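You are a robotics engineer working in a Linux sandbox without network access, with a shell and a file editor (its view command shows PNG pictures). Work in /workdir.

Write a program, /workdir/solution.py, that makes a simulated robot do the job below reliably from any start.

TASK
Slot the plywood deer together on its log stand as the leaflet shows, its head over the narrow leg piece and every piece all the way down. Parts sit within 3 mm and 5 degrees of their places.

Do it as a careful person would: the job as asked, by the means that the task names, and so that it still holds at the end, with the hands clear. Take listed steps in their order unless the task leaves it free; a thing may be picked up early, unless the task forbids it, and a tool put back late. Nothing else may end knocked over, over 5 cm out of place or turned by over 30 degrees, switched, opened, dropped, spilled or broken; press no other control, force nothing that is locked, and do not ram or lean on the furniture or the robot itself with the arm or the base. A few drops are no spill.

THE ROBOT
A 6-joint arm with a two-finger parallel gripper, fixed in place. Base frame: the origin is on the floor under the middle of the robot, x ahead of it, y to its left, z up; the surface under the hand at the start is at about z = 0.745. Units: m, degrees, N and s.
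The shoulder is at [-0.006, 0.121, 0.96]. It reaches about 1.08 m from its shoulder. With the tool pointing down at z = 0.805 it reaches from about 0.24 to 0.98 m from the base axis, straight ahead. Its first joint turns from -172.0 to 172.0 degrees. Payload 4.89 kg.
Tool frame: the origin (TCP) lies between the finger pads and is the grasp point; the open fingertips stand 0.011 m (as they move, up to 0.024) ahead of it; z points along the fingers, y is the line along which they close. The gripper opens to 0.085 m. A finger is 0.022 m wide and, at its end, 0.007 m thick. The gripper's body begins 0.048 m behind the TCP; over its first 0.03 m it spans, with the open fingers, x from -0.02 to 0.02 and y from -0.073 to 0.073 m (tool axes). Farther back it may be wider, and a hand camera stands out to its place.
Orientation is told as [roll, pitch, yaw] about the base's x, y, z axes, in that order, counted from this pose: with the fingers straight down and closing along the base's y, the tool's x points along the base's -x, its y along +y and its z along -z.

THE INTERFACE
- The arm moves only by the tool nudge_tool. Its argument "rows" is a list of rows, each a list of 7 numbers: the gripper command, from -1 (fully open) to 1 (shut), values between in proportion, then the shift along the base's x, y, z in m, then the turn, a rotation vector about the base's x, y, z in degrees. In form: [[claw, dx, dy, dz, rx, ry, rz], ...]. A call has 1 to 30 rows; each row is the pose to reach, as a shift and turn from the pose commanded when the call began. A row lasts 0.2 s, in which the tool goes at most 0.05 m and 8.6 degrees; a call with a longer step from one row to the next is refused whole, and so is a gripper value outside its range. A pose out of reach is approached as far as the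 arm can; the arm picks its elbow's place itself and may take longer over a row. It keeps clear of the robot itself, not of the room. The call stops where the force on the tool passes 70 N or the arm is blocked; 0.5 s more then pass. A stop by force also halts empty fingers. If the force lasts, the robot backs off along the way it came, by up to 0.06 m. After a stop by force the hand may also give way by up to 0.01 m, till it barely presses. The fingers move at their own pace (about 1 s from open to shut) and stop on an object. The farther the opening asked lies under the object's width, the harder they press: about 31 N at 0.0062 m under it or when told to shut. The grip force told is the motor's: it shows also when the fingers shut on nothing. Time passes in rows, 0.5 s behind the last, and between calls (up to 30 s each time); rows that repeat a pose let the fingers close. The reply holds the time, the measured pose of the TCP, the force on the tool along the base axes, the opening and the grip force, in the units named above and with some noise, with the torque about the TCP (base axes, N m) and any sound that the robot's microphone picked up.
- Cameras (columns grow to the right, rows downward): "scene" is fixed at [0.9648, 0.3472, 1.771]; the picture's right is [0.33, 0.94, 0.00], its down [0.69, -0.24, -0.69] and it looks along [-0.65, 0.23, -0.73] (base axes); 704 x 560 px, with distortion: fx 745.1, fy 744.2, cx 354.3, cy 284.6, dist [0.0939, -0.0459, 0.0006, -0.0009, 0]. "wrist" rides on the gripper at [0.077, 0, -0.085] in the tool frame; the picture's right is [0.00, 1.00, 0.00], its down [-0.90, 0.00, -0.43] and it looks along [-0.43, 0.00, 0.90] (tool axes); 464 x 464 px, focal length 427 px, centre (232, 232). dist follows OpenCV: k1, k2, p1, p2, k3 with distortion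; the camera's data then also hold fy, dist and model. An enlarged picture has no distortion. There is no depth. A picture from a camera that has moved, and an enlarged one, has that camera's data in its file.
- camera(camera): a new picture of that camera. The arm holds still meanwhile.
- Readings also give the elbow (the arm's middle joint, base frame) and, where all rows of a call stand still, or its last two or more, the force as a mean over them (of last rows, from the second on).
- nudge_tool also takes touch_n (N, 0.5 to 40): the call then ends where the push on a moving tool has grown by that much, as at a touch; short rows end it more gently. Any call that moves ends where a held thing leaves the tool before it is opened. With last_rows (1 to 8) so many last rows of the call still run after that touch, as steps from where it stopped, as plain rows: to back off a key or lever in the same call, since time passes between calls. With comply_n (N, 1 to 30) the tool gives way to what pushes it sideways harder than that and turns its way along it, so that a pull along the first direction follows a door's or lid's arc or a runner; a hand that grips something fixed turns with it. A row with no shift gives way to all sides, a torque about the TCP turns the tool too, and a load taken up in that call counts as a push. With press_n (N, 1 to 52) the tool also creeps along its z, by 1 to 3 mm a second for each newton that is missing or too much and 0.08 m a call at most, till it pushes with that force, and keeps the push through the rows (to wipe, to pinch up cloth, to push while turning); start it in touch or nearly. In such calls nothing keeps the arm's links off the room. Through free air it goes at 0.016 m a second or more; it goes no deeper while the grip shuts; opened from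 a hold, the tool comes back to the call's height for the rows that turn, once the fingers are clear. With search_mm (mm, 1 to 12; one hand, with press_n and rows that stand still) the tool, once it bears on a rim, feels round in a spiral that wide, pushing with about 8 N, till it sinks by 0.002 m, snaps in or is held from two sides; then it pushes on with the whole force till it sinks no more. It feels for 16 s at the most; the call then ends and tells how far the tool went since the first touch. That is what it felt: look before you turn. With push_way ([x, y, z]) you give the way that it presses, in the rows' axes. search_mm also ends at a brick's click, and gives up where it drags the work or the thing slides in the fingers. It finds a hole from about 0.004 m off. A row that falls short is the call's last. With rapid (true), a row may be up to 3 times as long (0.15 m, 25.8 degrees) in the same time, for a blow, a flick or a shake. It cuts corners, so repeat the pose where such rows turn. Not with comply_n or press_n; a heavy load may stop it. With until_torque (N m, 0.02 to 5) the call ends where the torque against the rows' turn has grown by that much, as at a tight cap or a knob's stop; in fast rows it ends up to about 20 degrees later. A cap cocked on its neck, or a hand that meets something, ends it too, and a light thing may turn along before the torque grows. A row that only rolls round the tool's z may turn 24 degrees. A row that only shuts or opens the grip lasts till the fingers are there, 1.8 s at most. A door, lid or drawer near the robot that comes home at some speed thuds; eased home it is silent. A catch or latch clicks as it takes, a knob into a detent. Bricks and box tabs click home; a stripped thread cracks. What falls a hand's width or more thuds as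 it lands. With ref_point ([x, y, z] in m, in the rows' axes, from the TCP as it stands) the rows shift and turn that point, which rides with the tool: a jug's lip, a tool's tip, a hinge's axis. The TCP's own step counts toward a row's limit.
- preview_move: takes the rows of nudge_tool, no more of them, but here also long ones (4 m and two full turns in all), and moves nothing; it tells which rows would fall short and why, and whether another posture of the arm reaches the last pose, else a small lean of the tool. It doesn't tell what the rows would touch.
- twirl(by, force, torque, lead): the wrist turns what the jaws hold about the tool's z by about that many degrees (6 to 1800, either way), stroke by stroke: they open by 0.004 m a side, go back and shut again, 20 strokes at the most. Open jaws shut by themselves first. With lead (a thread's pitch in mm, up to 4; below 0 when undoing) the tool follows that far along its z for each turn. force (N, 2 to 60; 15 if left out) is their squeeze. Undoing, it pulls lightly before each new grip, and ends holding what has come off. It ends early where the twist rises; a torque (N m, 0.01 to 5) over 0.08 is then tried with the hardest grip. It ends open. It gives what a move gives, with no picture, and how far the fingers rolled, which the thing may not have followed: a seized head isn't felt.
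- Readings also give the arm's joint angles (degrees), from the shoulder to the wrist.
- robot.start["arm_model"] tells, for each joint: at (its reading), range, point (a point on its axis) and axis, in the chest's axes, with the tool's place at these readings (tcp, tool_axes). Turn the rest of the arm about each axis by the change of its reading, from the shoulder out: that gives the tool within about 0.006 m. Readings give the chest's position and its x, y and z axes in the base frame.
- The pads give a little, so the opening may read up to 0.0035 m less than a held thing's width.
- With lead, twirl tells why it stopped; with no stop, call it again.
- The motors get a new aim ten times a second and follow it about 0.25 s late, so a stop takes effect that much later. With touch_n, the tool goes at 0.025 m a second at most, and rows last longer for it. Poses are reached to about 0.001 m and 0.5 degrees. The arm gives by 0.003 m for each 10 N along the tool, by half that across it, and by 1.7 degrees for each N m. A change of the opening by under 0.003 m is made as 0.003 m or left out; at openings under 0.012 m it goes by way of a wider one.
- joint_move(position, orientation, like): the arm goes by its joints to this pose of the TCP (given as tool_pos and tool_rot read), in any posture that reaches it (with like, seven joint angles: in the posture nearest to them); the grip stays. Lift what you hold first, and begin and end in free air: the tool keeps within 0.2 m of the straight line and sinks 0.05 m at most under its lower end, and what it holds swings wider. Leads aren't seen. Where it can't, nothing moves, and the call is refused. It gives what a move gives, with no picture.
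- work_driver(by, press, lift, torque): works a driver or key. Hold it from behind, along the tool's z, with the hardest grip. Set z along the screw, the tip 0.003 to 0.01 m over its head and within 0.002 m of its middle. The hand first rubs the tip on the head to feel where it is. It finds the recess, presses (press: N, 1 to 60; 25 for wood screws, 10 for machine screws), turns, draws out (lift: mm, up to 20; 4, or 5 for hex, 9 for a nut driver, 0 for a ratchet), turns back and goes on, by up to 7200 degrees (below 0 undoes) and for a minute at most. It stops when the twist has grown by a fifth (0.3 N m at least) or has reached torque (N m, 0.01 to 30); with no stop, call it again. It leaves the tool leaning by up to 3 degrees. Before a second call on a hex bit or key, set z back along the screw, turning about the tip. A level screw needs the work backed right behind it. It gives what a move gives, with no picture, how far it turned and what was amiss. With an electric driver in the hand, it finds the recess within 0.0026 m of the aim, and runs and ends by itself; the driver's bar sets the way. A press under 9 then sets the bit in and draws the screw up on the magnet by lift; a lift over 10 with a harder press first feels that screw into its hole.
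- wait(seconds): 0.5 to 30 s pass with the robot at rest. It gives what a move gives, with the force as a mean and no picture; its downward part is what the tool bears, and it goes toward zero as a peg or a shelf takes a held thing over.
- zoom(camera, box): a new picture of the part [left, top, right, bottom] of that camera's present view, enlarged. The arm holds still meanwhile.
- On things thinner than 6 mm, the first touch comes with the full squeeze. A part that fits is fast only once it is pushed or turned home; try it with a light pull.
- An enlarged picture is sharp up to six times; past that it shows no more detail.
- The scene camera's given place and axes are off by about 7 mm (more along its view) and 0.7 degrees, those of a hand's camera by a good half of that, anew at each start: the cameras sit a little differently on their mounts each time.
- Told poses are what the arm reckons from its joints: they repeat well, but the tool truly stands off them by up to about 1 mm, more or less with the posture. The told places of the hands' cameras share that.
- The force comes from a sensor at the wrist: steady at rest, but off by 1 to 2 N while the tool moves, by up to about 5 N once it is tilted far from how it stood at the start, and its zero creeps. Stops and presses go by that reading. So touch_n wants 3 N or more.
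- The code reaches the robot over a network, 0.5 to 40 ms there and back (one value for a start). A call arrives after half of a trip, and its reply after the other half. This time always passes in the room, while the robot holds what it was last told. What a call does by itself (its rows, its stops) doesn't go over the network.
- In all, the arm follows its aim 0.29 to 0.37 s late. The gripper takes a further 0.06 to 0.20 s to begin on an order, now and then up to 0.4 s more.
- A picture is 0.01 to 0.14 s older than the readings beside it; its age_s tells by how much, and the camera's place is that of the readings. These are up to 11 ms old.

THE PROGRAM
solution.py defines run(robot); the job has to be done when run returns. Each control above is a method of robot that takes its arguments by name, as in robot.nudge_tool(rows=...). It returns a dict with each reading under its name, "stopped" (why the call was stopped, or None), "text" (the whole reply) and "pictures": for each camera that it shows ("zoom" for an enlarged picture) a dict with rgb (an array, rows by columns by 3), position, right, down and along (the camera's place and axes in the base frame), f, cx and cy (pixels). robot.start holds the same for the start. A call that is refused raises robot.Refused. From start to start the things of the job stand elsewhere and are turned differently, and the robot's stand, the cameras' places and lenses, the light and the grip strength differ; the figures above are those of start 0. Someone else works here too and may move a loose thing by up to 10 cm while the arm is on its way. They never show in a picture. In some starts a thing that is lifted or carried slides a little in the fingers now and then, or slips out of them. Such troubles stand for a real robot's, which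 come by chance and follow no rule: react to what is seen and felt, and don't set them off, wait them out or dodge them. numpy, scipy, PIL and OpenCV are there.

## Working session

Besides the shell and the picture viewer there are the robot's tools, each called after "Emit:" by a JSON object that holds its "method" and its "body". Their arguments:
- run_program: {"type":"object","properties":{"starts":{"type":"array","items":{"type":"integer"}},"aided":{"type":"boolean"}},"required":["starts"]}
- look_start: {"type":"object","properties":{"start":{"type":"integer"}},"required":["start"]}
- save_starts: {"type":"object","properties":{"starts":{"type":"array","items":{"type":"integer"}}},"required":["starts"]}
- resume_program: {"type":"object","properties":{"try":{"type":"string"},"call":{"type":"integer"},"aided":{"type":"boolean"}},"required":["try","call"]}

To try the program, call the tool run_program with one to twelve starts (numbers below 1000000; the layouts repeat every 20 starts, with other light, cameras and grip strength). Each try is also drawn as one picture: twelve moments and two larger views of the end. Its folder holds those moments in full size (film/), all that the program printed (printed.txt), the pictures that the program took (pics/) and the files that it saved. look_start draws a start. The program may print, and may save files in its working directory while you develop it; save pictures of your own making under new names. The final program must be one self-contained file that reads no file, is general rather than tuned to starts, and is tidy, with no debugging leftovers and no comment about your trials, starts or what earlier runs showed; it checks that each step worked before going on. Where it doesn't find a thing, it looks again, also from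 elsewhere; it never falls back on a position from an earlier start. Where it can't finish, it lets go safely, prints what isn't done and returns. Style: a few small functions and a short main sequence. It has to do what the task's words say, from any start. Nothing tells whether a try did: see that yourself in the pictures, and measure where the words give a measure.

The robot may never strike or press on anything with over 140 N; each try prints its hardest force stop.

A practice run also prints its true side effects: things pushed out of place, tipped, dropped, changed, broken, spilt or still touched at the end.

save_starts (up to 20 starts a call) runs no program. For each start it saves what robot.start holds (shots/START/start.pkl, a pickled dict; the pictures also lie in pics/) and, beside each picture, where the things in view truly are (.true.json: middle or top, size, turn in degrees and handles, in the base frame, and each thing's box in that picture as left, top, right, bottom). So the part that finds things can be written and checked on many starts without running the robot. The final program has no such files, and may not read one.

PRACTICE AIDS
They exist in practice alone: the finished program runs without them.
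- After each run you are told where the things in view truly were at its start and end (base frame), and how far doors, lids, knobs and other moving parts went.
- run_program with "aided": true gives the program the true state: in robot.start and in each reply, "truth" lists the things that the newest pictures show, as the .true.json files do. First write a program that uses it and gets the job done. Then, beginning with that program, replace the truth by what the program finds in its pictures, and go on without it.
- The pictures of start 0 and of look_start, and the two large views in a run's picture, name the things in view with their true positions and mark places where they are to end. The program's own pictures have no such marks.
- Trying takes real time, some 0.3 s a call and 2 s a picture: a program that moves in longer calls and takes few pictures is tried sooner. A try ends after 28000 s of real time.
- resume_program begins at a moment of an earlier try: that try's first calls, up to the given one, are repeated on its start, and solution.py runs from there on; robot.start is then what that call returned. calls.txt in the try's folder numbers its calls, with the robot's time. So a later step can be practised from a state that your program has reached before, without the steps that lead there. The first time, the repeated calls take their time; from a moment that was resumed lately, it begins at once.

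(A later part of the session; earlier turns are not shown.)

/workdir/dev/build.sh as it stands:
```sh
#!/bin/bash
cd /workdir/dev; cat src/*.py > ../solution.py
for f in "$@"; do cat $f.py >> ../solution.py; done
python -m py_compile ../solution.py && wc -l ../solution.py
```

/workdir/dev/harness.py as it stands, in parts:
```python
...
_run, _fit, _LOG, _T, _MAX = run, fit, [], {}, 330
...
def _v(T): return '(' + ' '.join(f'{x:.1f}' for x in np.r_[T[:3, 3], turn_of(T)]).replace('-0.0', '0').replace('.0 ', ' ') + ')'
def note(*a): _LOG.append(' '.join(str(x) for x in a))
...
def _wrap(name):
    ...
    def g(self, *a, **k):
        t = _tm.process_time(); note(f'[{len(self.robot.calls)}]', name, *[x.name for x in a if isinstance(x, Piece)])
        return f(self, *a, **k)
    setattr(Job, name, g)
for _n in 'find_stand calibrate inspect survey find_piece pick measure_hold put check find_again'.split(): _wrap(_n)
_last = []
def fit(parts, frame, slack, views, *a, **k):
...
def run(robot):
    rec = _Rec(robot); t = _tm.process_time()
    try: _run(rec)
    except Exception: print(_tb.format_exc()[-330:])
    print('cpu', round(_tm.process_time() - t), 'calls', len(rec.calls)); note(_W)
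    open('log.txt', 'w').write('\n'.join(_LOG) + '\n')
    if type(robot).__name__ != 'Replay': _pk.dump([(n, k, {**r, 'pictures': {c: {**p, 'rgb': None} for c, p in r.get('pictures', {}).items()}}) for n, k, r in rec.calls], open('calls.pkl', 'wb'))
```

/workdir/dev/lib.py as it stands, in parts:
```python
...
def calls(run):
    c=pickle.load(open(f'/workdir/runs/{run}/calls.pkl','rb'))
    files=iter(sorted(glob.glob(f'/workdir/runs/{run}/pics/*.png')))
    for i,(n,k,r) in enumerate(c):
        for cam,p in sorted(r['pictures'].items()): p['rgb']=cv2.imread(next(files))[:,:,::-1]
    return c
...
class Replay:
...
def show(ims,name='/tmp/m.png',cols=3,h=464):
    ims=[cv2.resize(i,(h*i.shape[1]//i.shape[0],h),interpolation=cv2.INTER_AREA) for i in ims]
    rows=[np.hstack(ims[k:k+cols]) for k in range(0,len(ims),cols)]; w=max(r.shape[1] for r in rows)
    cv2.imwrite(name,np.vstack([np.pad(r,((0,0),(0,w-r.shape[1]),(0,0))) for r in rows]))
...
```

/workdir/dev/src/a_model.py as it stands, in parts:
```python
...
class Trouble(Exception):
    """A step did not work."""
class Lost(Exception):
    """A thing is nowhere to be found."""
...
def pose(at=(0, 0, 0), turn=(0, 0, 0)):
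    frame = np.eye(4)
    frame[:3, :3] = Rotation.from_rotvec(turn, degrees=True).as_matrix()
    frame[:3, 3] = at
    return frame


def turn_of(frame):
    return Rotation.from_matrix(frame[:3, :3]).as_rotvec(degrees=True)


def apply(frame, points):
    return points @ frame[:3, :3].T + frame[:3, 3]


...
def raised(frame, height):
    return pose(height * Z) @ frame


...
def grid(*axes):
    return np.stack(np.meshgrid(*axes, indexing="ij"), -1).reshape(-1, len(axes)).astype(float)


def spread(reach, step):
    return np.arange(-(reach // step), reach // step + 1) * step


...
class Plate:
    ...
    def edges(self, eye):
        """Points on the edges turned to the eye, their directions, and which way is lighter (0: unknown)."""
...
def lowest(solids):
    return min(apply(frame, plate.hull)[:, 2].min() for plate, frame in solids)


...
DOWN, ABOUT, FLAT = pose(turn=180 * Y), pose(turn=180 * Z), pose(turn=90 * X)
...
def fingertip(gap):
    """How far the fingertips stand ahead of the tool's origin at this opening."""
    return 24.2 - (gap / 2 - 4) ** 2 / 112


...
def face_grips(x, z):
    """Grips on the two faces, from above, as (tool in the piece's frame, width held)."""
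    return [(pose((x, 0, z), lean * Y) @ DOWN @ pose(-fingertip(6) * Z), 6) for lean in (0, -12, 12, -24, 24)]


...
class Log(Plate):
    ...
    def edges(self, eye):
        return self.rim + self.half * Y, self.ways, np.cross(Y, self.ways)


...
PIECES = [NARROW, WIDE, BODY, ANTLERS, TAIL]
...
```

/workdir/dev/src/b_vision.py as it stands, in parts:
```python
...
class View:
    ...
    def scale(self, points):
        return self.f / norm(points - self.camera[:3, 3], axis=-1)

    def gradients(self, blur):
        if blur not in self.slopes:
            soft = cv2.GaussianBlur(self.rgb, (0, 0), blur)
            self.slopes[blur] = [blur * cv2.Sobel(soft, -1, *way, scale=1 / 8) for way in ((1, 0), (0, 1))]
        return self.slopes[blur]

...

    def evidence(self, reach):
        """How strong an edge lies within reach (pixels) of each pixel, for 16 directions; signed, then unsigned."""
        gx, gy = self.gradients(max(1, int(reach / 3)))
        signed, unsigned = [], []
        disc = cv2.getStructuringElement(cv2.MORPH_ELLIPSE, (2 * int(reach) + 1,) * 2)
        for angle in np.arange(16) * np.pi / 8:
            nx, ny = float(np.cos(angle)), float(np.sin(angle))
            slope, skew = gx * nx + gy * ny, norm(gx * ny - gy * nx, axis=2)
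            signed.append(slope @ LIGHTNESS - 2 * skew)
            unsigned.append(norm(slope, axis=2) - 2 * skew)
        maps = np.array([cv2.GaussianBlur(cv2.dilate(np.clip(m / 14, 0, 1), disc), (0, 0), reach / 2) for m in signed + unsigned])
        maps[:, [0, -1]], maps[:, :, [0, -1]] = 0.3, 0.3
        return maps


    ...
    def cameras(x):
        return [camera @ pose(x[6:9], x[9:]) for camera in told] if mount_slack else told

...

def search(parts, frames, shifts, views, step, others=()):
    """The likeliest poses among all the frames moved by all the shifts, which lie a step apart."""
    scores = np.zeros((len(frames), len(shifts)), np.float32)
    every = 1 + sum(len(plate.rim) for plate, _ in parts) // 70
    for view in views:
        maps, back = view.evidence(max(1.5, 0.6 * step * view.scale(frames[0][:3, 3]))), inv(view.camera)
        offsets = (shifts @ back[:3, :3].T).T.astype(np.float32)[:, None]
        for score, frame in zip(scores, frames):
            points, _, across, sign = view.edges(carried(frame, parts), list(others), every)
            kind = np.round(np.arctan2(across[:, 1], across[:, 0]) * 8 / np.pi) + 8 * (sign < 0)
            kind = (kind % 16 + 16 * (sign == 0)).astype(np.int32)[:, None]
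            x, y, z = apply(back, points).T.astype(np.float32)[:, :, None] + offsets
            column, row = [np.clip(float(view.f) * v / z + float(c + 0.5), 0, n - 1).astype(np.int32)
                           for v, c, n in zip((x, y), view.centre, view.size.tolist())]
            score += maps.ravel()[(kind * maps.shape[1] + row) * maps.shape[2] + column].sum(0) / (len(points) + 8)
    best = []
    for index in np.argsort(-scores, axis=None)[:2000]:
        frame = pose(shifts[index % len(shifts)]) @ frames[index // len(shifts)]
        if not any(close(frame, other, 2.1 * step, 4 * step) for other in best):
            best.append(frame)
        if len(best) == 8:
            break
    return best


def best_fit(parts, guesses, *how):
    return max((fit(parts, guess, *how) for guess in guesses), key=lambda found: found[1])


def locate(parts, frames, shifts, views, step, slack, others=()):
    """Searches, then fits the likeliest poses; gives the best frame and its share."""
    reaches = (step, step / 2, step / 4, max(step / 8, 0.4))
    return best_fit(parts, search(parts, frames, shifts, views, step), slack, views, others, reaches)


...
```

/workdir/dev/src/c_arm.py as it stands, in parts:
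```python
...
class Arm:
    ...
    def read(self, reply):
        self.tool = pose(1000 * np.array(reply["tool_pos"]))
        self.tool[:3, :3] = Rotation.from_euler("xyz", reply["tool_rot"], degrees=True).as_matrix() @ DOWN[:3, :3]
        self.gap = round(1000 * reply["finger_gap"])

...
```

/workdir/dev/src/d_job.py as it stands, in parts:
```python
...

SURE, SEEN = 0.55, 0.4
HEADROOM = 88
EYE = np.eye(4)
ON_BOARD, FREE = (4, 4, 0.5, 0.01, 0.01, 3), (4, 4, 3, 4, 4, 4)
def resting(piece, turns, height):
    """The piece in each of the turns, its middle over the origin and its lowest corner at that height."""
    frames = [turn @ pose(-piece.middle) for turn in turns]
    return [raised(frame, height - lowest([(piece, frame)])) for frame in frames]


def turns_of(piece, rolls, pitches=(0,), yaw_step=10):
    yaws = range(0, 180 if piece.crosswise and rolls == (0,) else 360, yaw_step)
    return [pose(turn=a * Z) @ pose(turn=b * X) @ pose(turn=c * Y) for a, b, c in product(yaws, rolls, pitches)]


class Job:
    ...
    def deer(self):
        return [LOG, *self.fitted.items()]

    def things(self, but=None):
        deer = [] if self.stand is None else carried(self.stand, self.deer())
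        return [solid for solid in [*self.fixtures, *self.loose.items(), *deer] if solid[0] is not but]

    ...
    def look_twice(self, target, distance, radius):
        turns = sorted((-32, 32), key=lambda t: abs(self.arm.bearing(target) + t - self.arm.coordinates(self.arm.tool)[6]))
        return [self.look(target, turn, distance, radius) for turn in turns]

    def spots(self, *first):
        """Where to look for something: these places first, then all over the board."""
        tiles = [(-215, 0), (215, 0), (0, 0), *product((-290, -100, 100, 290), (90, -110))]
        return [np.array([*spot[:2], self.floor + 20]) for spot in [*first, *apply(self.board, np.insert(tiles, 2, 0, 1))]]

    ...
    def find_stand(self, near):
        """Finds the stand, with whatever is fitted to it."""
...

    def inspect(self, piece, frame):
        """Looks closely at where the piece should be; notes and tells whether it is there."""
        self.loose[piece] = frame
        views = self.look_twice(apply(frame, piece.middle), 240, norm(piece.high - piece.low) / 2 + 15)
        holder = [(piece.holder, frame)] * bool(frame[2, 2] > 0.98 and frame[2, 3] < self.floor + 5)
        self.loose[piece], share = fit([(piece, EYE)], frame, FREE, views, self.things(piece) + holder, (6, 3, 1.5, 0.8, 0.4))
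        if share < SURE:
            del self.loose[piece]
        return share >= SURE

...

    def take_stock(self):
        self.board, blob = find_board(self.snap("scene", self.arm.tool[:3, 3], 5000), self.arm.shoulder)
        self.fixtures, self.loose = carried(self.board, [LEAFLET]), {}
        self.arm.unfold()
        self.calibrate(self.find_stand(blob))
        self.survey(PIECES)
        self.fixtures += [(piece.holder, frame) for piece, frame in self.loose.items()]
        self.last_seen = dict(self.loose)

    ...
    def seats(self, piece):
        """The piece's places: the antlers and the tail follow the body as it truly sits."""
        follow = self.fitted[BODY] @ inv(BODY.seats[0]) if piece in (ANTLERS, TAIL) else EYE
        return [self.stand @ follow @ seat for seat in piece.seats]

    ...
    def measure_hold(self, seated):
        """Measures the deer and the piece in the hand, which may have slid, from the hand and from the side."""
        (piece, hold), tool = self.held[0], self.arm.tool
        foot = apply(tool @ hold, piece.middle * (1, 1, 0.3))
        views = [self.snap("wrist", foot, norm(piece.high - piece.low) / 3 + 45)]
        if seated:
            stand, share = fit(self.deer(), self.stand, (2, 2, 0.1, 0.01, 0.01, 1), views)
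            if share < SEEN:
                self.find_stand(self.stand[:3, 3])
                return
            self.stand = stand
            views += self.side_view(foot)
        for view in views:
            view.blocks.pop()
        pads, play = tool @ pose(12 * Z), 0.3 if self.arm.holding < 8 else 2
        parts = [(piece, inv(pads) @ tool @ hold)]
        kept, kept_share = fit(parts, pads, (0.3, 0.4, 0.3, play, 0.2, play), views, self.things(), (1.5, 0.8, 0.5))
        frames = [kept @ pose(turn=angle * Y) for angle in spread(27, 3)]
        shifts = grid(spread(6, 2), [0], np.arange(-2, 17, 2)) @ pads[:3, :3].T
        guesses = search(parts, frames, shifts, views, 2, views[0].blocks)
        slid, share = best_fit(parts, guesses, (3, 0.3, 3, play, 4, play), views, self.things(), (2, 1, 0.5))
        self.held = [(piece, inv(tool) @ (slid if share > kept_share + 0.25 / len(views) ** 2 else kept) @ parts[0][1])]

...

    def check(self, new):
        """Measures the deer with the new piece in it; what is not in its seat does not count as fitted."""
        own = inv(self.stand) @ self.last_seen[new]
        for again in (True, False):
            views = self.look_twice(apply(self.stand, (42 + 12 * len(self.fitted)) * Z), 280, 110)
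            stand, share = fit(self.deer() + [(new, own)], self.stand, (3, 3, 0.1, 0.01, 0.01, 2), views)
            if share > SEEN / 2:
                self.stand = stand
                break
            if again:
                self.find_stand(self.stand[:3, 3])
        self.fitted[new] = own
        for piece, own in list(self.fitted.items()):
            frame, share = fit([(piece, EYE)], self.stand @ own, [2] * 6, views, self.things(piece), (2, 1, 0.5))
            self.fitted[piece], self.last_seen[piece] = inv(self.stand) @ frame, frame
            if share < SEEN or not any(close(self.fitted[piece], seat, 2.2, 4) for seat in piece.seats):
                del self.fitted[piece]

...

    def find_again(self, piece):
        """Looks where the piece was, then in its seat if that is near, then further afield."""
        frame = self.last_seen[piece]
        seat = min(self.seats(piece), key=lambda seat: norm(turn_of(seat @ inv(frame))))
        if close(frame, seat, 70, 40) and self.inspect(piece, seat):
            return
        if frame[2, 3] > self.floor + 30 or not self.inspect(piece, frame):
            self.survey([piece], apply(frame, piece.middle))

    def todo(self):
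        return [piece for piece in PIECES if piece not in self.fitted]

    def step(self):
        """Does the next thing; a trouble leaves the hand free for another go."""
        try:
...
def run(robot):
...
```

```bash
cd /workdir && cat > dev/stats.py <<'E'
import sys,glob,re,collections,numpy as np
S=collections.defaultdict(list)
for f in sorted(sum((glob.glob(f'/workdir/runs/{p}*/log.txt') for p in sys.argv[1:]),[])):
    step=None;k=0
    for l in open(f):
        m=re.match(r'\[(\d+)\] (\w+)',l)
        if m: step,k,at=m[2],0,m[1]; continue
        m=re.match(r'\s+fit (.*?)x(\d+) v(\d) ([\d.]+)',l)
        if m:
            k+=1; name='deer' if int(m[2])>1 or m[1]=='log' else m[1]
            S[step,name,'v'+m[3],k if step=='measure_hold' else 0].append((float(m[4]),f.split('/')[3][:3]+'/'+f.split('start')[1].split('/')[0]+'@'+at))
for key,v in sorted(S.items()):
    v.sort(); print(*key,len(v),'med',v[len(v)//2][0],*[f'{a}({b})' for a,b in v[:3]])
E
python dev/stats.py 021 022 | grep -v "find_piece\|calibr"
```

```text
check antler v2 0 30 med 0.71 0.59(022/20@134) 0.6(022/20@156) 0.64(021/4@172)
check body v2 0 44 med 0.8 0.48(021/19@140) 0.72(022/32@148) 0.74(022/20@111)
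check deer v2 0 74 med 0.69 0.49(021/3@65) 0.5(021/19@161) 0.52(021/19@140)
check narrow v2 0 74 med 0.72 0.53(021/3@153) 0.57(021/3@107) 0.58(022/32@103)
check tail v2 0 16 med 0.73 0.68(021/19@161) 0.68(022/31@219) 0.69(022/34@148)
check wide l v2 0 58 med 0.77 0.62(021/19@161) 0.62(022/33@143) 0.64(021/19@140)
find_stand deer v1 0 32 med 0.93 0.42(022/31@3) 0.46(021/4@3) 0.48(022/20@3)
inspect antler v2 0 16 med 0.89 0.85(021/2@37) 0.86(021/19@32) 0.86(022/25@36)
inspect body v2 0 16 med 0.87 0.71(021/19@48) 0.75(022/31@24) 0.79(021/2@25)
inspect narrow v2 0 19 med 0.97 0.77(022/34@152) 0.88(022/32@152) 0.9(022/20@20)
inspect tail v2 0 22 med 0.96 0.0(022/20@28) 0.0(022/34@28) 0.1(022/30@29)
inspect wide l v2 0 33 med 0.9 0.04(022/25@167) 0.09(022/25@143) 0.13(022/25@167)
measure_hold antler v2 3 21 med 0.63 0.11(022/32@117) 0.13(022/20@125) 0.13(022/31@143)
measure_hold antler v2 4 21 med 0.65 0.56(022/29@141) 0.58(022/32@117) 0.61(022/20@128)
measure_hold body v2 3 15 med 0.75 0.16(021/19@108) 0.71(022/31@122) 0.71(022/34@100)
measure_hold body v2 4 15 med 0.76 0.72(022/33@95) 0.73(022/26@98) 0.73(022/27@100)
measure_hold deer v1 1 94 med 0.76 0.14(022/25@83) 0.47(022/29@80) 0.56(022/31@122)
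measure_hold deer v1 2 93 med 0.88 0.63(022/31@210) 0.63(022/31@213) 0.66(022/31@122)
measure_hold narrow v2 3 24 med 0.72 0.15(022/30@60) 0.53(021/19@63) 0.55(022/25@56)
measure_hold narrow v2 4 24 med 0.74 0.61(022/33@55) 0.63(021/19@66) 0.64(022/25@56)
measure_hold tail v1 1 1 med 0.66 0.66(022/31@189)
measure_hold tail v1 2 1 med 0.77 0.77(022/31@189)
measure_hold tail v2 3 16 med 0.75 0.31(022/31@210) 0.33(021/3@147) 0.58(021/4@163)
measure_hold tail v2 4 16 med 0.77 0.23(021/3@147) 0.61(022/34@142) 0.65(021/19@155)
measure_hold wide l v2 3 17 med 0.8 0.03(022/25@80) 0.62(021/4@99) 0.64(022/20@82)
measure_hold wide l v2 4 17 med 0.8 0.15(022/25@80) 0.68(021/19@88) 0.72(022/31@102)
pick antler v1 0 14 med 0.82 0.68(022/29@130) 0.72(022/31@132) 0.72(022/34@110)
pick body v1 0 14 med 0.69 0.55(022/34@90) 0.6(022/22@86) 0.63(022/27@90)
pick narrow v1 0 17 med 0.76 0.71(021/4@64) 0.72(021/4@44) 0.74(021/3@44)
pick tail v1 0 17 med 0.86 0.65(021/4@152) 0.72(021/3@135) 0.72(022/27@131)
pick wide l v1 0 17 med 0.79 0.74(021/3@69) 0.74(022/31@90) 0.74(022/33@65)
```

```bash
cd /workdir && p(){ echo "== $1 @$2"; grep -A$3 "^\[$2\]" runs/$1/log.txt | cut -c1-110; }; p 022_start32 117 9; p 022_start20 125 9;  p 021_start19 108 9; p 022_start30 60 9; p 021_start3 147 9; p 022_start34 148 12; p 021_start19 140 6
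```

```text
== 022_start32 @117
[117] measure_hold
    fit bodyx4 v1 0.73 (300.1 679.9 754.2 0 0 0.3) d(-0.1 0.1 0 0 0 -0.1)
    fit bodyx4 v1 0.82 (304.7 684.1 750.3 -0.3 0.1 -0.4) d(-1.4 1.2 -3.9 -0.3 0.1 -0.7)
    fit antlerx1 v2 0.11 (357.8 679.7 908.9 -0.1 -0.5 90.7) d(-0.2 -0.3 0.2 0 0 -0.1)
    fit antlerx1 v2 0.58 (357.8 680.1 903 1.7 -2.3 90.8) d(1.2 0 -2 0.1 -2.3 -0.1)*
[120] measure_hold
    fit bodyx4 v1 0.71 (300 680 754.2 0 0 0.3) d(0 0.2 0 0 0 0.0)
    fit bodyx4 v1 0.83 (304.6 684.1 750.2 -0.3 0.1 -0.4) d(-7.4 4.1 -4 -0.3 0.1 -0.7)*
    fit antlerx1 v2 0.63 (357 679.6 909.2 0.2 -0.2 90.4) d(-0.2 -0.1 -0.1 -0.1 0 0.1)
    fit antlerx1 v2 0.63 (357 679.6 909.2 0.2 -0.1 90.4) d(0 0 0 0 0 0.0)
== 022_start20 @125
[125] measure_hold
    fit bodyx4 v1 0.59 (200.8 729.7 753.6 0 0 0.1) d(-0.1 0.2 -0.1 0 0 0.1)
    fit bodyx4 v1 0.90 (177.8 750.4 754.5 0.7 0.6 0.8) d(-8 -3.2 0.9 0.7 0.6 0.6)*
    fit antlerx1 v2 0.13 (258.6 728.9 909 -0.4 -0.5 90.0) d(0.2 -0.2 0.3 0.3 0 -0.2)
    fit antlerx1 v2 0.68 (258.6 727.6 905.5 -2.6 2.1 89.9) d(-2.7 -0.1 5.4 -0.2 3.1 0.0)*
[128] measure_hold
    fit bodyx4 v1 0.62 (200.5 729.7 753.5 0 0 0.1) d(-0.3 0 0 0 0 0)
    fit bodyx4 v1 0.90 (177.7 750.3 754.5 0.7 0.6 0.8) d(-1.8 -0.3 1 0.7 0.6 0.6)
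    fit antlerx1 v2 0.61 (257.7 729.1 908.8 -0.5 0 90.0) d(-0.2 0.3 0.1 0 0 0.1)
    fit antlerx1 v2 0.61 (257.7 729.1 908.8 -0.5 0 90.0) d(0.3 0 2 0 9 0.0)*
== 021_start19 @108
[108] measure_hold
    fit wide lx3 v1 0.75 (300.6 779.6 753.8 0 0 0.1) d(0.4 -0.6 -0.1 0 0 0)
    fit wide lx3 v1 0.71 (299.1 782.1 748 -0.1 -0.2 -0.1) d(-4.5 2.5 -5.8 -0.1 -0.2 -0.3)
    fit bodyx1 v2 0.16 (301.1 780.5 865.5 0.2 0.1 0.3) d(-0.3 0.2 0.2 0 0 -0.4)
    fit bodyx1 v2 0.77 (299.7 780.9 853.9 0.6 4.4 0.3) d(-2.4 0.2 -1.8 -0.5 -1.7 -0.1)*
[111] measure_hold
    fit wide lx3 v1 0.72 (300.7 779.7 753.8 0 0 0.1) d(0 0 0 0 0 0)
    fit wide lx3 v1 0.74 (299.1 782.1 748 -0.2 -0.3 -0.1) d(-4.6 2.4 -5.8 -0.2 -0.3 -0.2)
    fit bodyx1 v2 0.75 (301 779.4 866.2 0 0.1 0.3) d(-0.4 -0.1 0.3 0 0.1 0)
    fit bodyx1 v2 0.76 (301.1 779.4 866.2 0 0.1 0.3) d(1.6 0 2.2 0 -9 0.0)*
== 022_start30 @60
[60] measure_hold
    fit logx1 v1 0.76 (299 680.5 754 0 0 -0.9) d(-0.2 0.1 0 0 0 -0.2)
    fit logx1 v1 1.00 (307.3 675.8 754 -0.2 0 -0.2) d(-0.7 1.2 0 -0.2 0 0.6)
    fit narrowx1 v2 0.15 (331.6 680.1 801.8 0.1 0.3 88.9) d(0 0.8 0.1 0 0.1 0.2)
    fit narrowx1 v2 0.75 (331.8 676.4 792.1 -5.3 5.8 88.0) d(-4 -0.4 2.1 0 6.9 0.9)*
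[63] measure_hold
    fit logx1 v1 0.78 (298.7 680.5 753.9 0 0 -0.6) d(-0.3 0 0 0 0 0.3)
    fit logx1 v1 1.00 (307.4 675.8 754 -0.1 0 -0.2) d(-0.3 1.3 0 -0.1 0 0.4)
    fit narrowx1 v2 0.81 (332.6 680.5 802 0.3 0.2 89.3) d(-0.1 0.3 0.1 -0.2 0.1 -0.1)
    fit narrowx1 v2 0.81 (332.6 680.5 802 0.3 0.3 89.4) d(4.2 0 -1.6 0 -6 0)*
== 021_start3 @147
[147] measure_hold
    fit antlerx5 v1 0.80 (351.5 728.2 753.9 0 0 -0.6) d(0 0.1 0 0 0 -0.2)
    fit antlerx5 v1 0.78 (341.5 728.7 748.3 0.2 0 -0.1) d(-4 3.5 -5.6 0.2 0 0.5)
    fit tailx1 v2 0.33 (299.5 727.7 865.3 0.1 0.7 89.4) d(1 0.4 0.6 0.1 0.1 0.3)
    fit tailx1 v2 0.23 (299.4 727.9 864.9 0.9 -0.1 89.3) d(4.3 0 1.1 0 -10 0.1)*
[153] check tail
    fit tailx6 v2 0.66 (350.9 728 754 0 0 -0.2) d(-0.6 -0.2 0.1 0 0 0.4)
    fit narrowx1 v2 0.53 (385 728.3 765.7 0.3 0.2 89.6) d(-0.3 0 -0.5 0.4 0.2 -0.4)
    fit wide lx1 v2 0.73 (316.8 728.3 765.9 0.2 0.2 89.8) d(0.2 -0.4 -0.3 -0.3 0 -0.2)
    fit bodyx1 v2 0.79 (351 728.2 812 -0.1 0.3 0.0) d(0 -0.2 0.5 0.3 -0.2 -0.1)
== 022_start34 @148
[148] check tail
    fit tailx6 v2 0.67 (300.1 679.1 753.6 0 0 0.2) d(-0.3 -0.1 -0.2 0 0 -0.1)
    fit narrowx1 v2 0.66 (336.1 680.5 765.5 -0.5 -1.4 90.3) d(0.1 -0.2 0 0.1 0.1 0.0)
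    fit wide lx1 v2 0.73 (266.2 678.9 765.8 -0.3 -0.1 90.1) d(0 -0.2 0.1 -0.4 0 0.0)
    fit bodyx1 v2 0.78 (300.3 679.3 811.3 -0.4 0.1 0.4) d(0.1 0 0 0 0 0)
    fit antlerx1 v2 0.71 (357.2 679.7 864.7 -0.1 0.1 90.3) d(0 0 -0.1 0 -0.1 0.1)
    fit tailx1 v2 0.69 (247.9 678.7 825 0 0.2 90.6) d(-0.3 0.3 0.6 0 -0.2 0.2)
[152] find_again narrow leg piece
[152] inspect narrow leg piece
    fit narrowx1 v2 0.77 (334.3 679.5 766.1 0 0.1 90.2) d(0.2 -0.2 0.4 0.1 0.1 0)
[157] check narrow leg piece
    fit narrowx6 v2 0.70 (300.2 679.1 753.7 0 0 0.2) d(0.1 -0.1 0.1 0 0 0)
    fit wide lx1 v2 0.72 (266.3 678.7 765.7 -0.4 -0.1 90.2) d(-0.1 0 -0.1 0 0.1 0.1)
== 021_start19 @140
[140] check antlers
    fit antlerx5 v2 0.52 (300.3 780.3 753.4 0 0 -0.3) d(-0.3 0.4 -0.2 0 0 -0.1)
    fit narrowx1 v2 0.60 (333.6 780.1 765.6 0.2 0.6 89.8) d(0 0.3 0.2 0.2 0.2 0.1)
    fit wide lx1 v2 0.64 (265.8 780.3 765.9 0.4 0.5 89.9) d(-0.1 0.2 0.1 0.3 0.2 0.0)
    fit bodyx1 v2 0.48 (300.1 780.2 810.8 -0.8 0.4 -0.1) d(-0.1 0.1 -0.2 -0.1 0.1 0.1)
    fit antlerx1 v2 0.72 (357.3 779.9 864.9 0.1 0.2 89.7) d(-0.6 0.2 1.1 -0.1 -0.6 -0.1)
[144] pick tail
```

```bash
cd /workdir/dev && cat > /tmp/a.py <<'E'
exec(open('/workdir/dev/lib.py').read())
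c=calls('021_start3'); d=calls('022_start31')
ims=[np.ascontiguousarray(c[i][2]['pictures']['zoom']['rgb'][:,:,::-1]) for i in (147,148)]+[np.ascontiguousarray(d[i][2]['pictures']['zoom']['rgb'][:,:,::-1]) for i in (169,)]
show(ims,cols=3)
E
python /tmp/a.py
```

```text
(no output)
```

View /tmp/m.png

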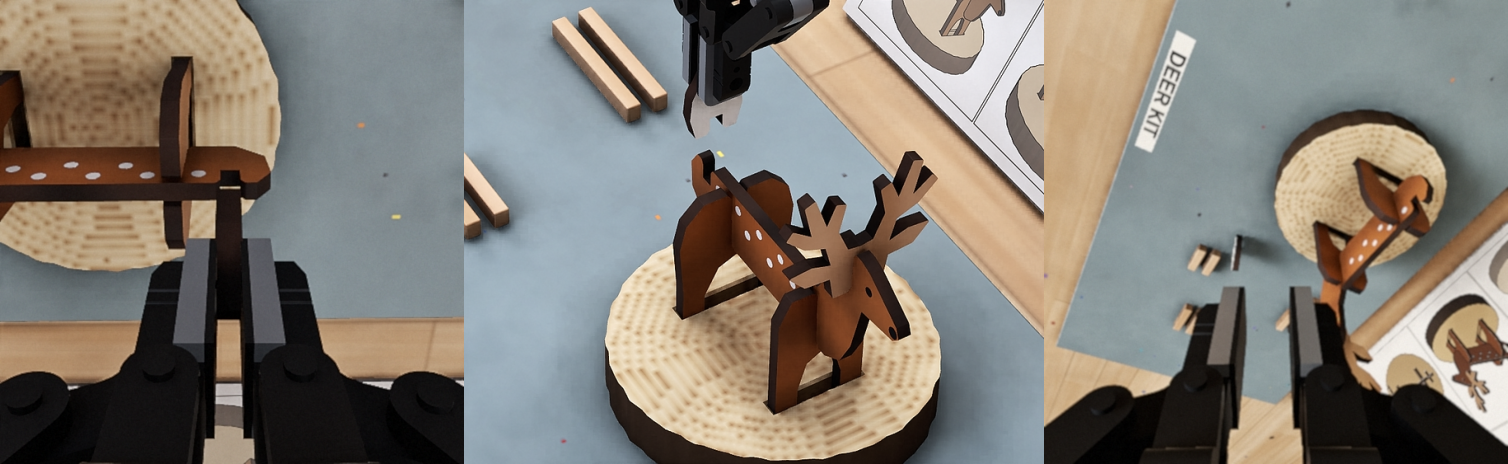

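```bash
cd /workdir && python - <<'E'
p='dev/src/a_model.py'; s=open(p).read()
s=s.replace('''    return [(pose((x, 0, z), lean * Y) @ DOWN @ pose(-fingertip(6) * Z), 6) for lean in (0, -12, 12, -24, 24)]''',
'''    leans = (0, -12, 12, -24, 24, -45, 45)
    return [(pose((x, 0, z), lean * Y) @ DOWN @ pose(-fingertip(6) * Z), 6) for lean in leans]''')
open(p,'w').write(s)

p='dev/src/b_vision.py'; s=open(p).read()
s=s.replace('''    def evidence(self, reach):
        """How strong an edge lies within reach (pixels) of each pixel, for 16 directions; signed, then unsigned."""
        gx, gy = self.gradients(max(1, int(reach / 3)))
''','''    def unexplained(self, known, blur):
        """1 at each pixel, but 0 on the edges of the known solids."""
        mask = np.ones(self.rgb.shape[:2], np.float32)
        for pixel in self.edges(known, self.blocks)[1] if known else ():
            cv2.circle(mask, np.rint(pixel).astype(int).tolist(), blur + 2, 0, -1)
        return mask[..., None]

    def evidence(self, reach, known):
        """How strong an edge lies within reach (pixels) of each pixel, for 16 directions; signed, then unsigned."""
        blur = max(1, int(reach / 3))
        gx, gy = self.gradients(blur) * self.unexplained(known, blur)
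''')
s=s.replace('''self.slopes[blur] = [blur * cv2.Sobel(soft, -1, *way, scale=1 / 8) for way in ((1, 0), (0, 1))]''','''self.slopes[blur] = np.array([cv2.Sobel(soft, -1, *way, scale=blur / 8) for way in ((1, 0), (0, 1))])''')
s=s.replace('''def search(parts, frames, shifts, views, step, others=()):''','''def search(parts, frames, shifts, views, step, others=(), known=()):''')
s=s.replace('''view.evidence(max(1.5, 0.6 * step * view.scale(frames[0][:3, 3]))), inv''','''view.evidence(max(1.5, 0.6 * step * view.scale(frames[0][:3, 3])), list(known)), inv''')
s=s.replace('''search(parts, frames, shifts, views, step), slack''','''search(parts, frames, shifts, views, step, known=others), slack''')
open(p,'w').write(s)

p='dev/src/d_job.py'; s=open(p).read()
a=s.index('    def inspect('); b=s.index('    def take_stock(')
s=s[:a]+'''    def watch_deer(self, *new):
        """Measures where the stand is now; gives the pictures, and whether they show it."""
        views = self.look_twice(apply(self.stand, (42 + 12 * len(self.fitted)) * Z), 280, 110)
        frames = [self.stand @ pose(turn=yaw * Z) for yaw in spread(12, 4)]
        parts, shifts = self.deer() + list(new), grid(spread(30, 3), spread(30, 3), [0])
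        guesses = [self.stand] + search(parts, frames, shifts, views, 3)[:2]
        stand, share = best_fit(parts, guesses, (3, 3, 0.1, 0.01, 0.01, 2), views)
        if share > POOR:
            self.stand = stand
        return views, share > POOR

    def inspect(self, piece, frame, fallen=True):
        """Looks closely at where the piece should be; notes and tells whether it is there."""
        self.loose[piece], middle = frame, apply(frame, piece.middle)
        views = self.look_twice(middle, 240, norm(piece.high - piece.low) / 2 + 15 + 20 * fallen)
        del self.loose[piece]
        others = self.things() + [(piece.holder, frame)] * (not fallen)
        frame, share = fit([(piece, EYE)], frame, FREE, views, others, (6, 3, 1.5, 0.8, 0.4))
        if fallen and share < 0.7:
            turns = turns_of(piece, range(0, 90, 15), range(0, 360, 15), 15)
            frames = [pose(middle) @ turn @ pose(-piece.middle) for turn in turns]
            other, merit = locate([(piece, EYE)], frames, grid(*[spread(30, 6)] * 3), views, 6, FREE, others)
            other, merit = fit([(piece, EYE)], other, FREE, views, others)
            frame, share = (other, merit) if merit > share else (frame, share)
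        if share > SURE:
            self.loose[piece] = frame
        return share > SURE

    def find_piece(self, piece, spot, views, fallen):
        """Tells whether the pictures show the piece: upright on the board, or anywhere if it has fallen."""
        rolls, heights = ((0, 45, 90), (0, -9, 10, 26, 45, 65, 90)) if fallen else ((0,), (0,))
        frames = [pose((*spot[:2], 0)) @ frame for frame in resting(piece, turns_of(piece, rolls), self.floor)]
        frame, share = locate([(piece, EYE)], frames, self.shifts(spot, 150, 5, heights), views, 5, FREE, self.things())
        return share > (POOR if fallen else SEEN) and self.inspect(piece, frame, fallen)

    def survey(self, missing, *near, fallen):
        """Looks about until all these pieces are found; tells whether they are."""
        for spot in self.spots(*near):
            views = self.look_twice(spot, 380, 220)
            missing = [piece for piece in missing if not self.find_piece(piece, spot, views, fallen)]
            if not missing:
                break
        return not missing

'''+s[b:]
s=s.replace('''        self.survey(PIECES)
''','''        self.survey(PIECES, fallen=False)
''')
s=s.replace('''self.last_seen = dict(self.loose)''','''self.last_seen = {piece: self.loose.get(piece, raised(self.board, 50)) for piece in PIECES}''')
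s=s.replace('SURE, SEEN = 0.55, 0.4','SURE, SEEN, POOR = 0.55, 0.4, 0.28')
s=s.replace('''    yaws = range(0, 180 if piece.crosswise and rolls == (0,) else 360, yaw_step)
    return [pose(turn=a * Z) @ pose(turn=b * X) @ pose(turn=c * Y) for a, b, c in product(yaws, rolls, pitches)]''',
'''    """The piece's turns with these leans out of its plane and within it, but none that its symmetry repeats."""
    rolls = rolls if piece.crosswise else sorted({*rolls, *np.negative(rolls)})
    angles = [(a, b, c) for a, b, c in product(range(0, 360, yaw_step), rolls, pitches) if b or a < 180 or not piece.crosswise]
    return [pose(turn=a * Z) @ pose(turn=b * X) @ pose(turn=c * Y) for a, b, c in angles]''')
s=s.replace('''        self.held = [(piece, inv(tool) @ (slid''','''        if max(share, kept_share) < POOR:
            raise Trouble("it no longer sits well in the fingers")
        self.held = [(piece, inv(tool) @ (slid''')
s=s.replace('np.arange(-2, 17, 2)','np.arange(-2, 21, 2)')
a=s.index('    def check('); b=s.index('        self.fitted[new] = own')
s=s[:a]+'''    def check(self, new):
        """Measures the deer with the new piece in it; what is not in its seat does not count as fitted."""
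        own = inv(self.stand) @ self.last_seen[new]
        views, there = self.watch_deer((new, own))
        if not there:
            self.find_stand(self.stand[:3, 3])
            views, _ = self.watch_deer((new, own))
'''+s[b:]
a=s.index('    def find_again('); b=s.index('    def todo(')
s=s[:a]+'''    def find_again(self, piece):
        """Looks where the piece was if it cannot have fallen far, then below that place, then further afield."""
        frame = self.last_seen[piece]
        if norm((frame - self.stand)[:2, 3]) < 130:
            self.watch_deer()
        seat = min(self.seats(piece), key=lambda seat: norm(turn_of(seat @ inv(frame))))
        if norm((frame - seat)[:2, 3]) < 15:
            frame = seat
        if (frame is seat or lowest([(piece, frame)]) < self.floor + 30) and self.inspect(piece, frame):
            return
        if not self.survey([piece], apply(frame, piece.middle), fallen=True):
            raise Lost(f"the {piece.name} is nowhere in sight")

'''+s[b:]
open(p,'w').write(s)

open('dev/drops.py','w').write('''

# ======== dev: forced drops ========
_MAX = 520
_JOB, _PLAN, _send, _init = [], {}, Arm.send, Job.__init__
def _job_init(self, robot):
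    _init(self, robot); _JOB.append(self)
    rng = np.random.default_rng(int(abs(self.cameras['scene'].rgb.sum())) % 2 ** 31)
    for k in rng.choice(5, 3, replace=False): _PLAN[PIECES[k]] = int(rng.integers(10, 40))
Job.__init__ = _job_init
def _drop_send(self, frames, **options):
    piece = _JOB[0].held[0][0] if _JOB and self.holding and _JOB[0].held else None
    if piece in _PLAN and not options:
        n = _PLAN[piece]; _PLAN[piece] -= len(frames)
        if n < len(frames):
            del _PLAN[piece]
            rows = [[1 if k < n else 0.72, *(f - self.commanded)[:3, 3] / 1000, *turn_of(f @ inv(self.commanded))] for k, f in enumerate(frames[:n + 2])]
            self.read(self.robot.nudge_tool(rows=np.array(rows).tolist())); self.commanded, self.holding, self.gap = self.tool, 0, 0
            note('  DROP', piece.name, _v(self.tool))
            raise Trouble('drop')
    return _send(self, frames, **options)
Arm.send = _drop_send
''')
p='dev/harness.py'; s=open(p).read()
s=s.replace("'find_stand calibrate inspect","'find_stand watch_deer calibrate inspect")
s=s.replace('''        t = _tm.process_time(); note(f'[{len(self.robot.calls)}]', name, *[x.name for x in a if isinstance(x, Piece)])
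''','''        note(f'[{len(self.robot.calls)}]', name, *[x.name for x in a if isinstance(x, Piece)])
        if name in ('inspect', 'find_piece', 'pick', 'put'):
            def nm(q): return q.name if isinstance(q, Piece) else q
            _STATES.append((len(self.robot.calls), name, [nm(x) for x in a if not isinstance(x, list)], dict(mount=self.mount, stand=self.stand, board=self.board, floor=self.floor, holders=[f for _, f in self.fixtures[1:]], **{w: {q.name: f for q, f in dict(getattr(self, w)).items()} for w in ('loose', 'fitted', 'held')})))
''')
s=s.replace("_W = {}","_W, _STATES = {}, []")
s=s.replace('''    open('log.txt', 'w')''','''    _pk.dump(_STATES, open('states.pkl', 'wb'))
    open('log.txt', 'w')''')
s=s.replace('''_last = []''','''_grip = Job.choose_grip
def _choose(self, piece):
    g = _grip(self, piece); note('    grip', [k for k, x in enumerate(piece.grips) if x[0] is g[0]], g[1], _v(self.loose[piece] @ g[0])); return g
Job.choose_grip = _choose
_free_hand = Job.free_hand
def _fh(self): note(f'[{len(self.robot.calls)}] TROUBLE', _sys.exc_info()[1]); _free_hand(self)
Job.free_hand = _fh
_last = []''')
open(p,'w').write(s)
E
dev/build.sh harness drops
cd dev; cat > /tmp/a.py <<'E'
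exec(open('/workdir/dev/lib.py').read())
exec(open('/workdir/dev/harness.py').read())
import os; os.chdir('/tmp')
c=calls('022_start25')
try: run(Replay(c,82))
except Stop: pass
print('\n'.join(_LOG[-42:]))
E
time python /tmp/a.py | cut -c1-120 | tail -30
```

```text
1013 ../solution.py
[40] inspect tail
    fit tailx1 v2 0.96 (440.5 644.8 753.8 0 -0.3 0.5) d(0.3 0.4 0.9 0.5 0.2 -1.4)
[44] pick narrow leg piece
    grip [0] 6 (130.4 664.8 812.6 179.9 0.8 0.2)
    fit narrowx1 v1 0.79 (130.6 665 753.4 0.2 0 -179.6) d(0.1 0.2 0 0.1 0 -0.1)
[53] put narrow leg piece
[56] measure_hold
    fit logx1 v1 0.96 (300.7 729.3 753.5 0 0 0.6) d(0.4 -0.5 0 0 0 0.1)
    fit logx1 v1 0.99 (305.3 742.2 765.8 0.7 -0.7 -0.1) d(-10.4 -5 12.3 0.7 -0.7 -0.7)
    fit narrowx1 v2 0.55 (335.8 731 801.5 -0.3 -0.8 91.1) d(-0.4 -0.6 0 0.6 -0.3 -0.5)
    fit narrowx1 v2 0.64 (335.9 731.1 796.1 -0.2 -0.3 91.1) d(-0.2 -0.4 5.4 -0.4 0.1 -0.1)*
[59] measure_hold
    fit logx1 v1 0.95 (300.5 729.3 753.4 0 0 0.5) d(-0.2 0 0 0 0 -0.1)
    fit logx1 v1 0.99 (305.5 742.3 765.6 0.7 -0.7 -0.1) d(-10 -4.9 12.1 0.7 -0.7 -0.6)
    fit narrowx1 v2 0.74 (334.9 729.7 801.2 0.1 0 90.6) d(-0.2 0 0.3 -0.1 0 0.0)
    fit narrowx1 v2 0.74 (334.9 729.7 801.2 0.1 0 90.5) d(0 0 0 0 0 0.0)
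[65] check narrow leg piece
[65] watch_deer
    fit narrowx2 v2 0.78 (300.2 729.8 753.5 0 0 0.5) d(-0.3 0.5 0.1 0 0 0.0)
    fit narrowx1 v2 0.81 (334 729.9 765.6 0 0.2 90.5) d(-0.1 0.2 0.1 0.1 0.1 0)
[69] pick wide leg piece
    grip [0] 6 (469.9 769.7 812.9 179.9 0.9 0.1)
    fit wide lx1 v1 0.78 (470.7 770.2 753.7 0.2 0 -179.5) d(0.7 0.5 0 0.1 0 -0.1)
[77] put wide leg piece
[80] measure_hold
    fit narrowx2 v1 0.77 (300.2 729.9 753.5 0 0 0.4) d(0 0.1 0 0 0 -0.1)
    fit narrowx2 v1 0.88 (306.5 742.9 764.4 0.8 -0.8 0.0) d(-11.8 -4.8 10.9 0.8 -0.8 -0.4)
    fit wide lx1 v2 0.03 (266.7 729.3 801.8 -0.1 -0.3 90.5) d(0.1 -0.2 0 0.1 0.1 -0.2)
    fit wide lx1 v2 0.15 (266.9 744.7 787 20.8 -20.5 89.1) d(-0.5 -0.6 0.1 -0.3 0.8 -0.2)*
[82] TROUBLE it no longer sits well in the fingers
real	0m16.154s
user	0m16.645s
sys	0m0.709s
```

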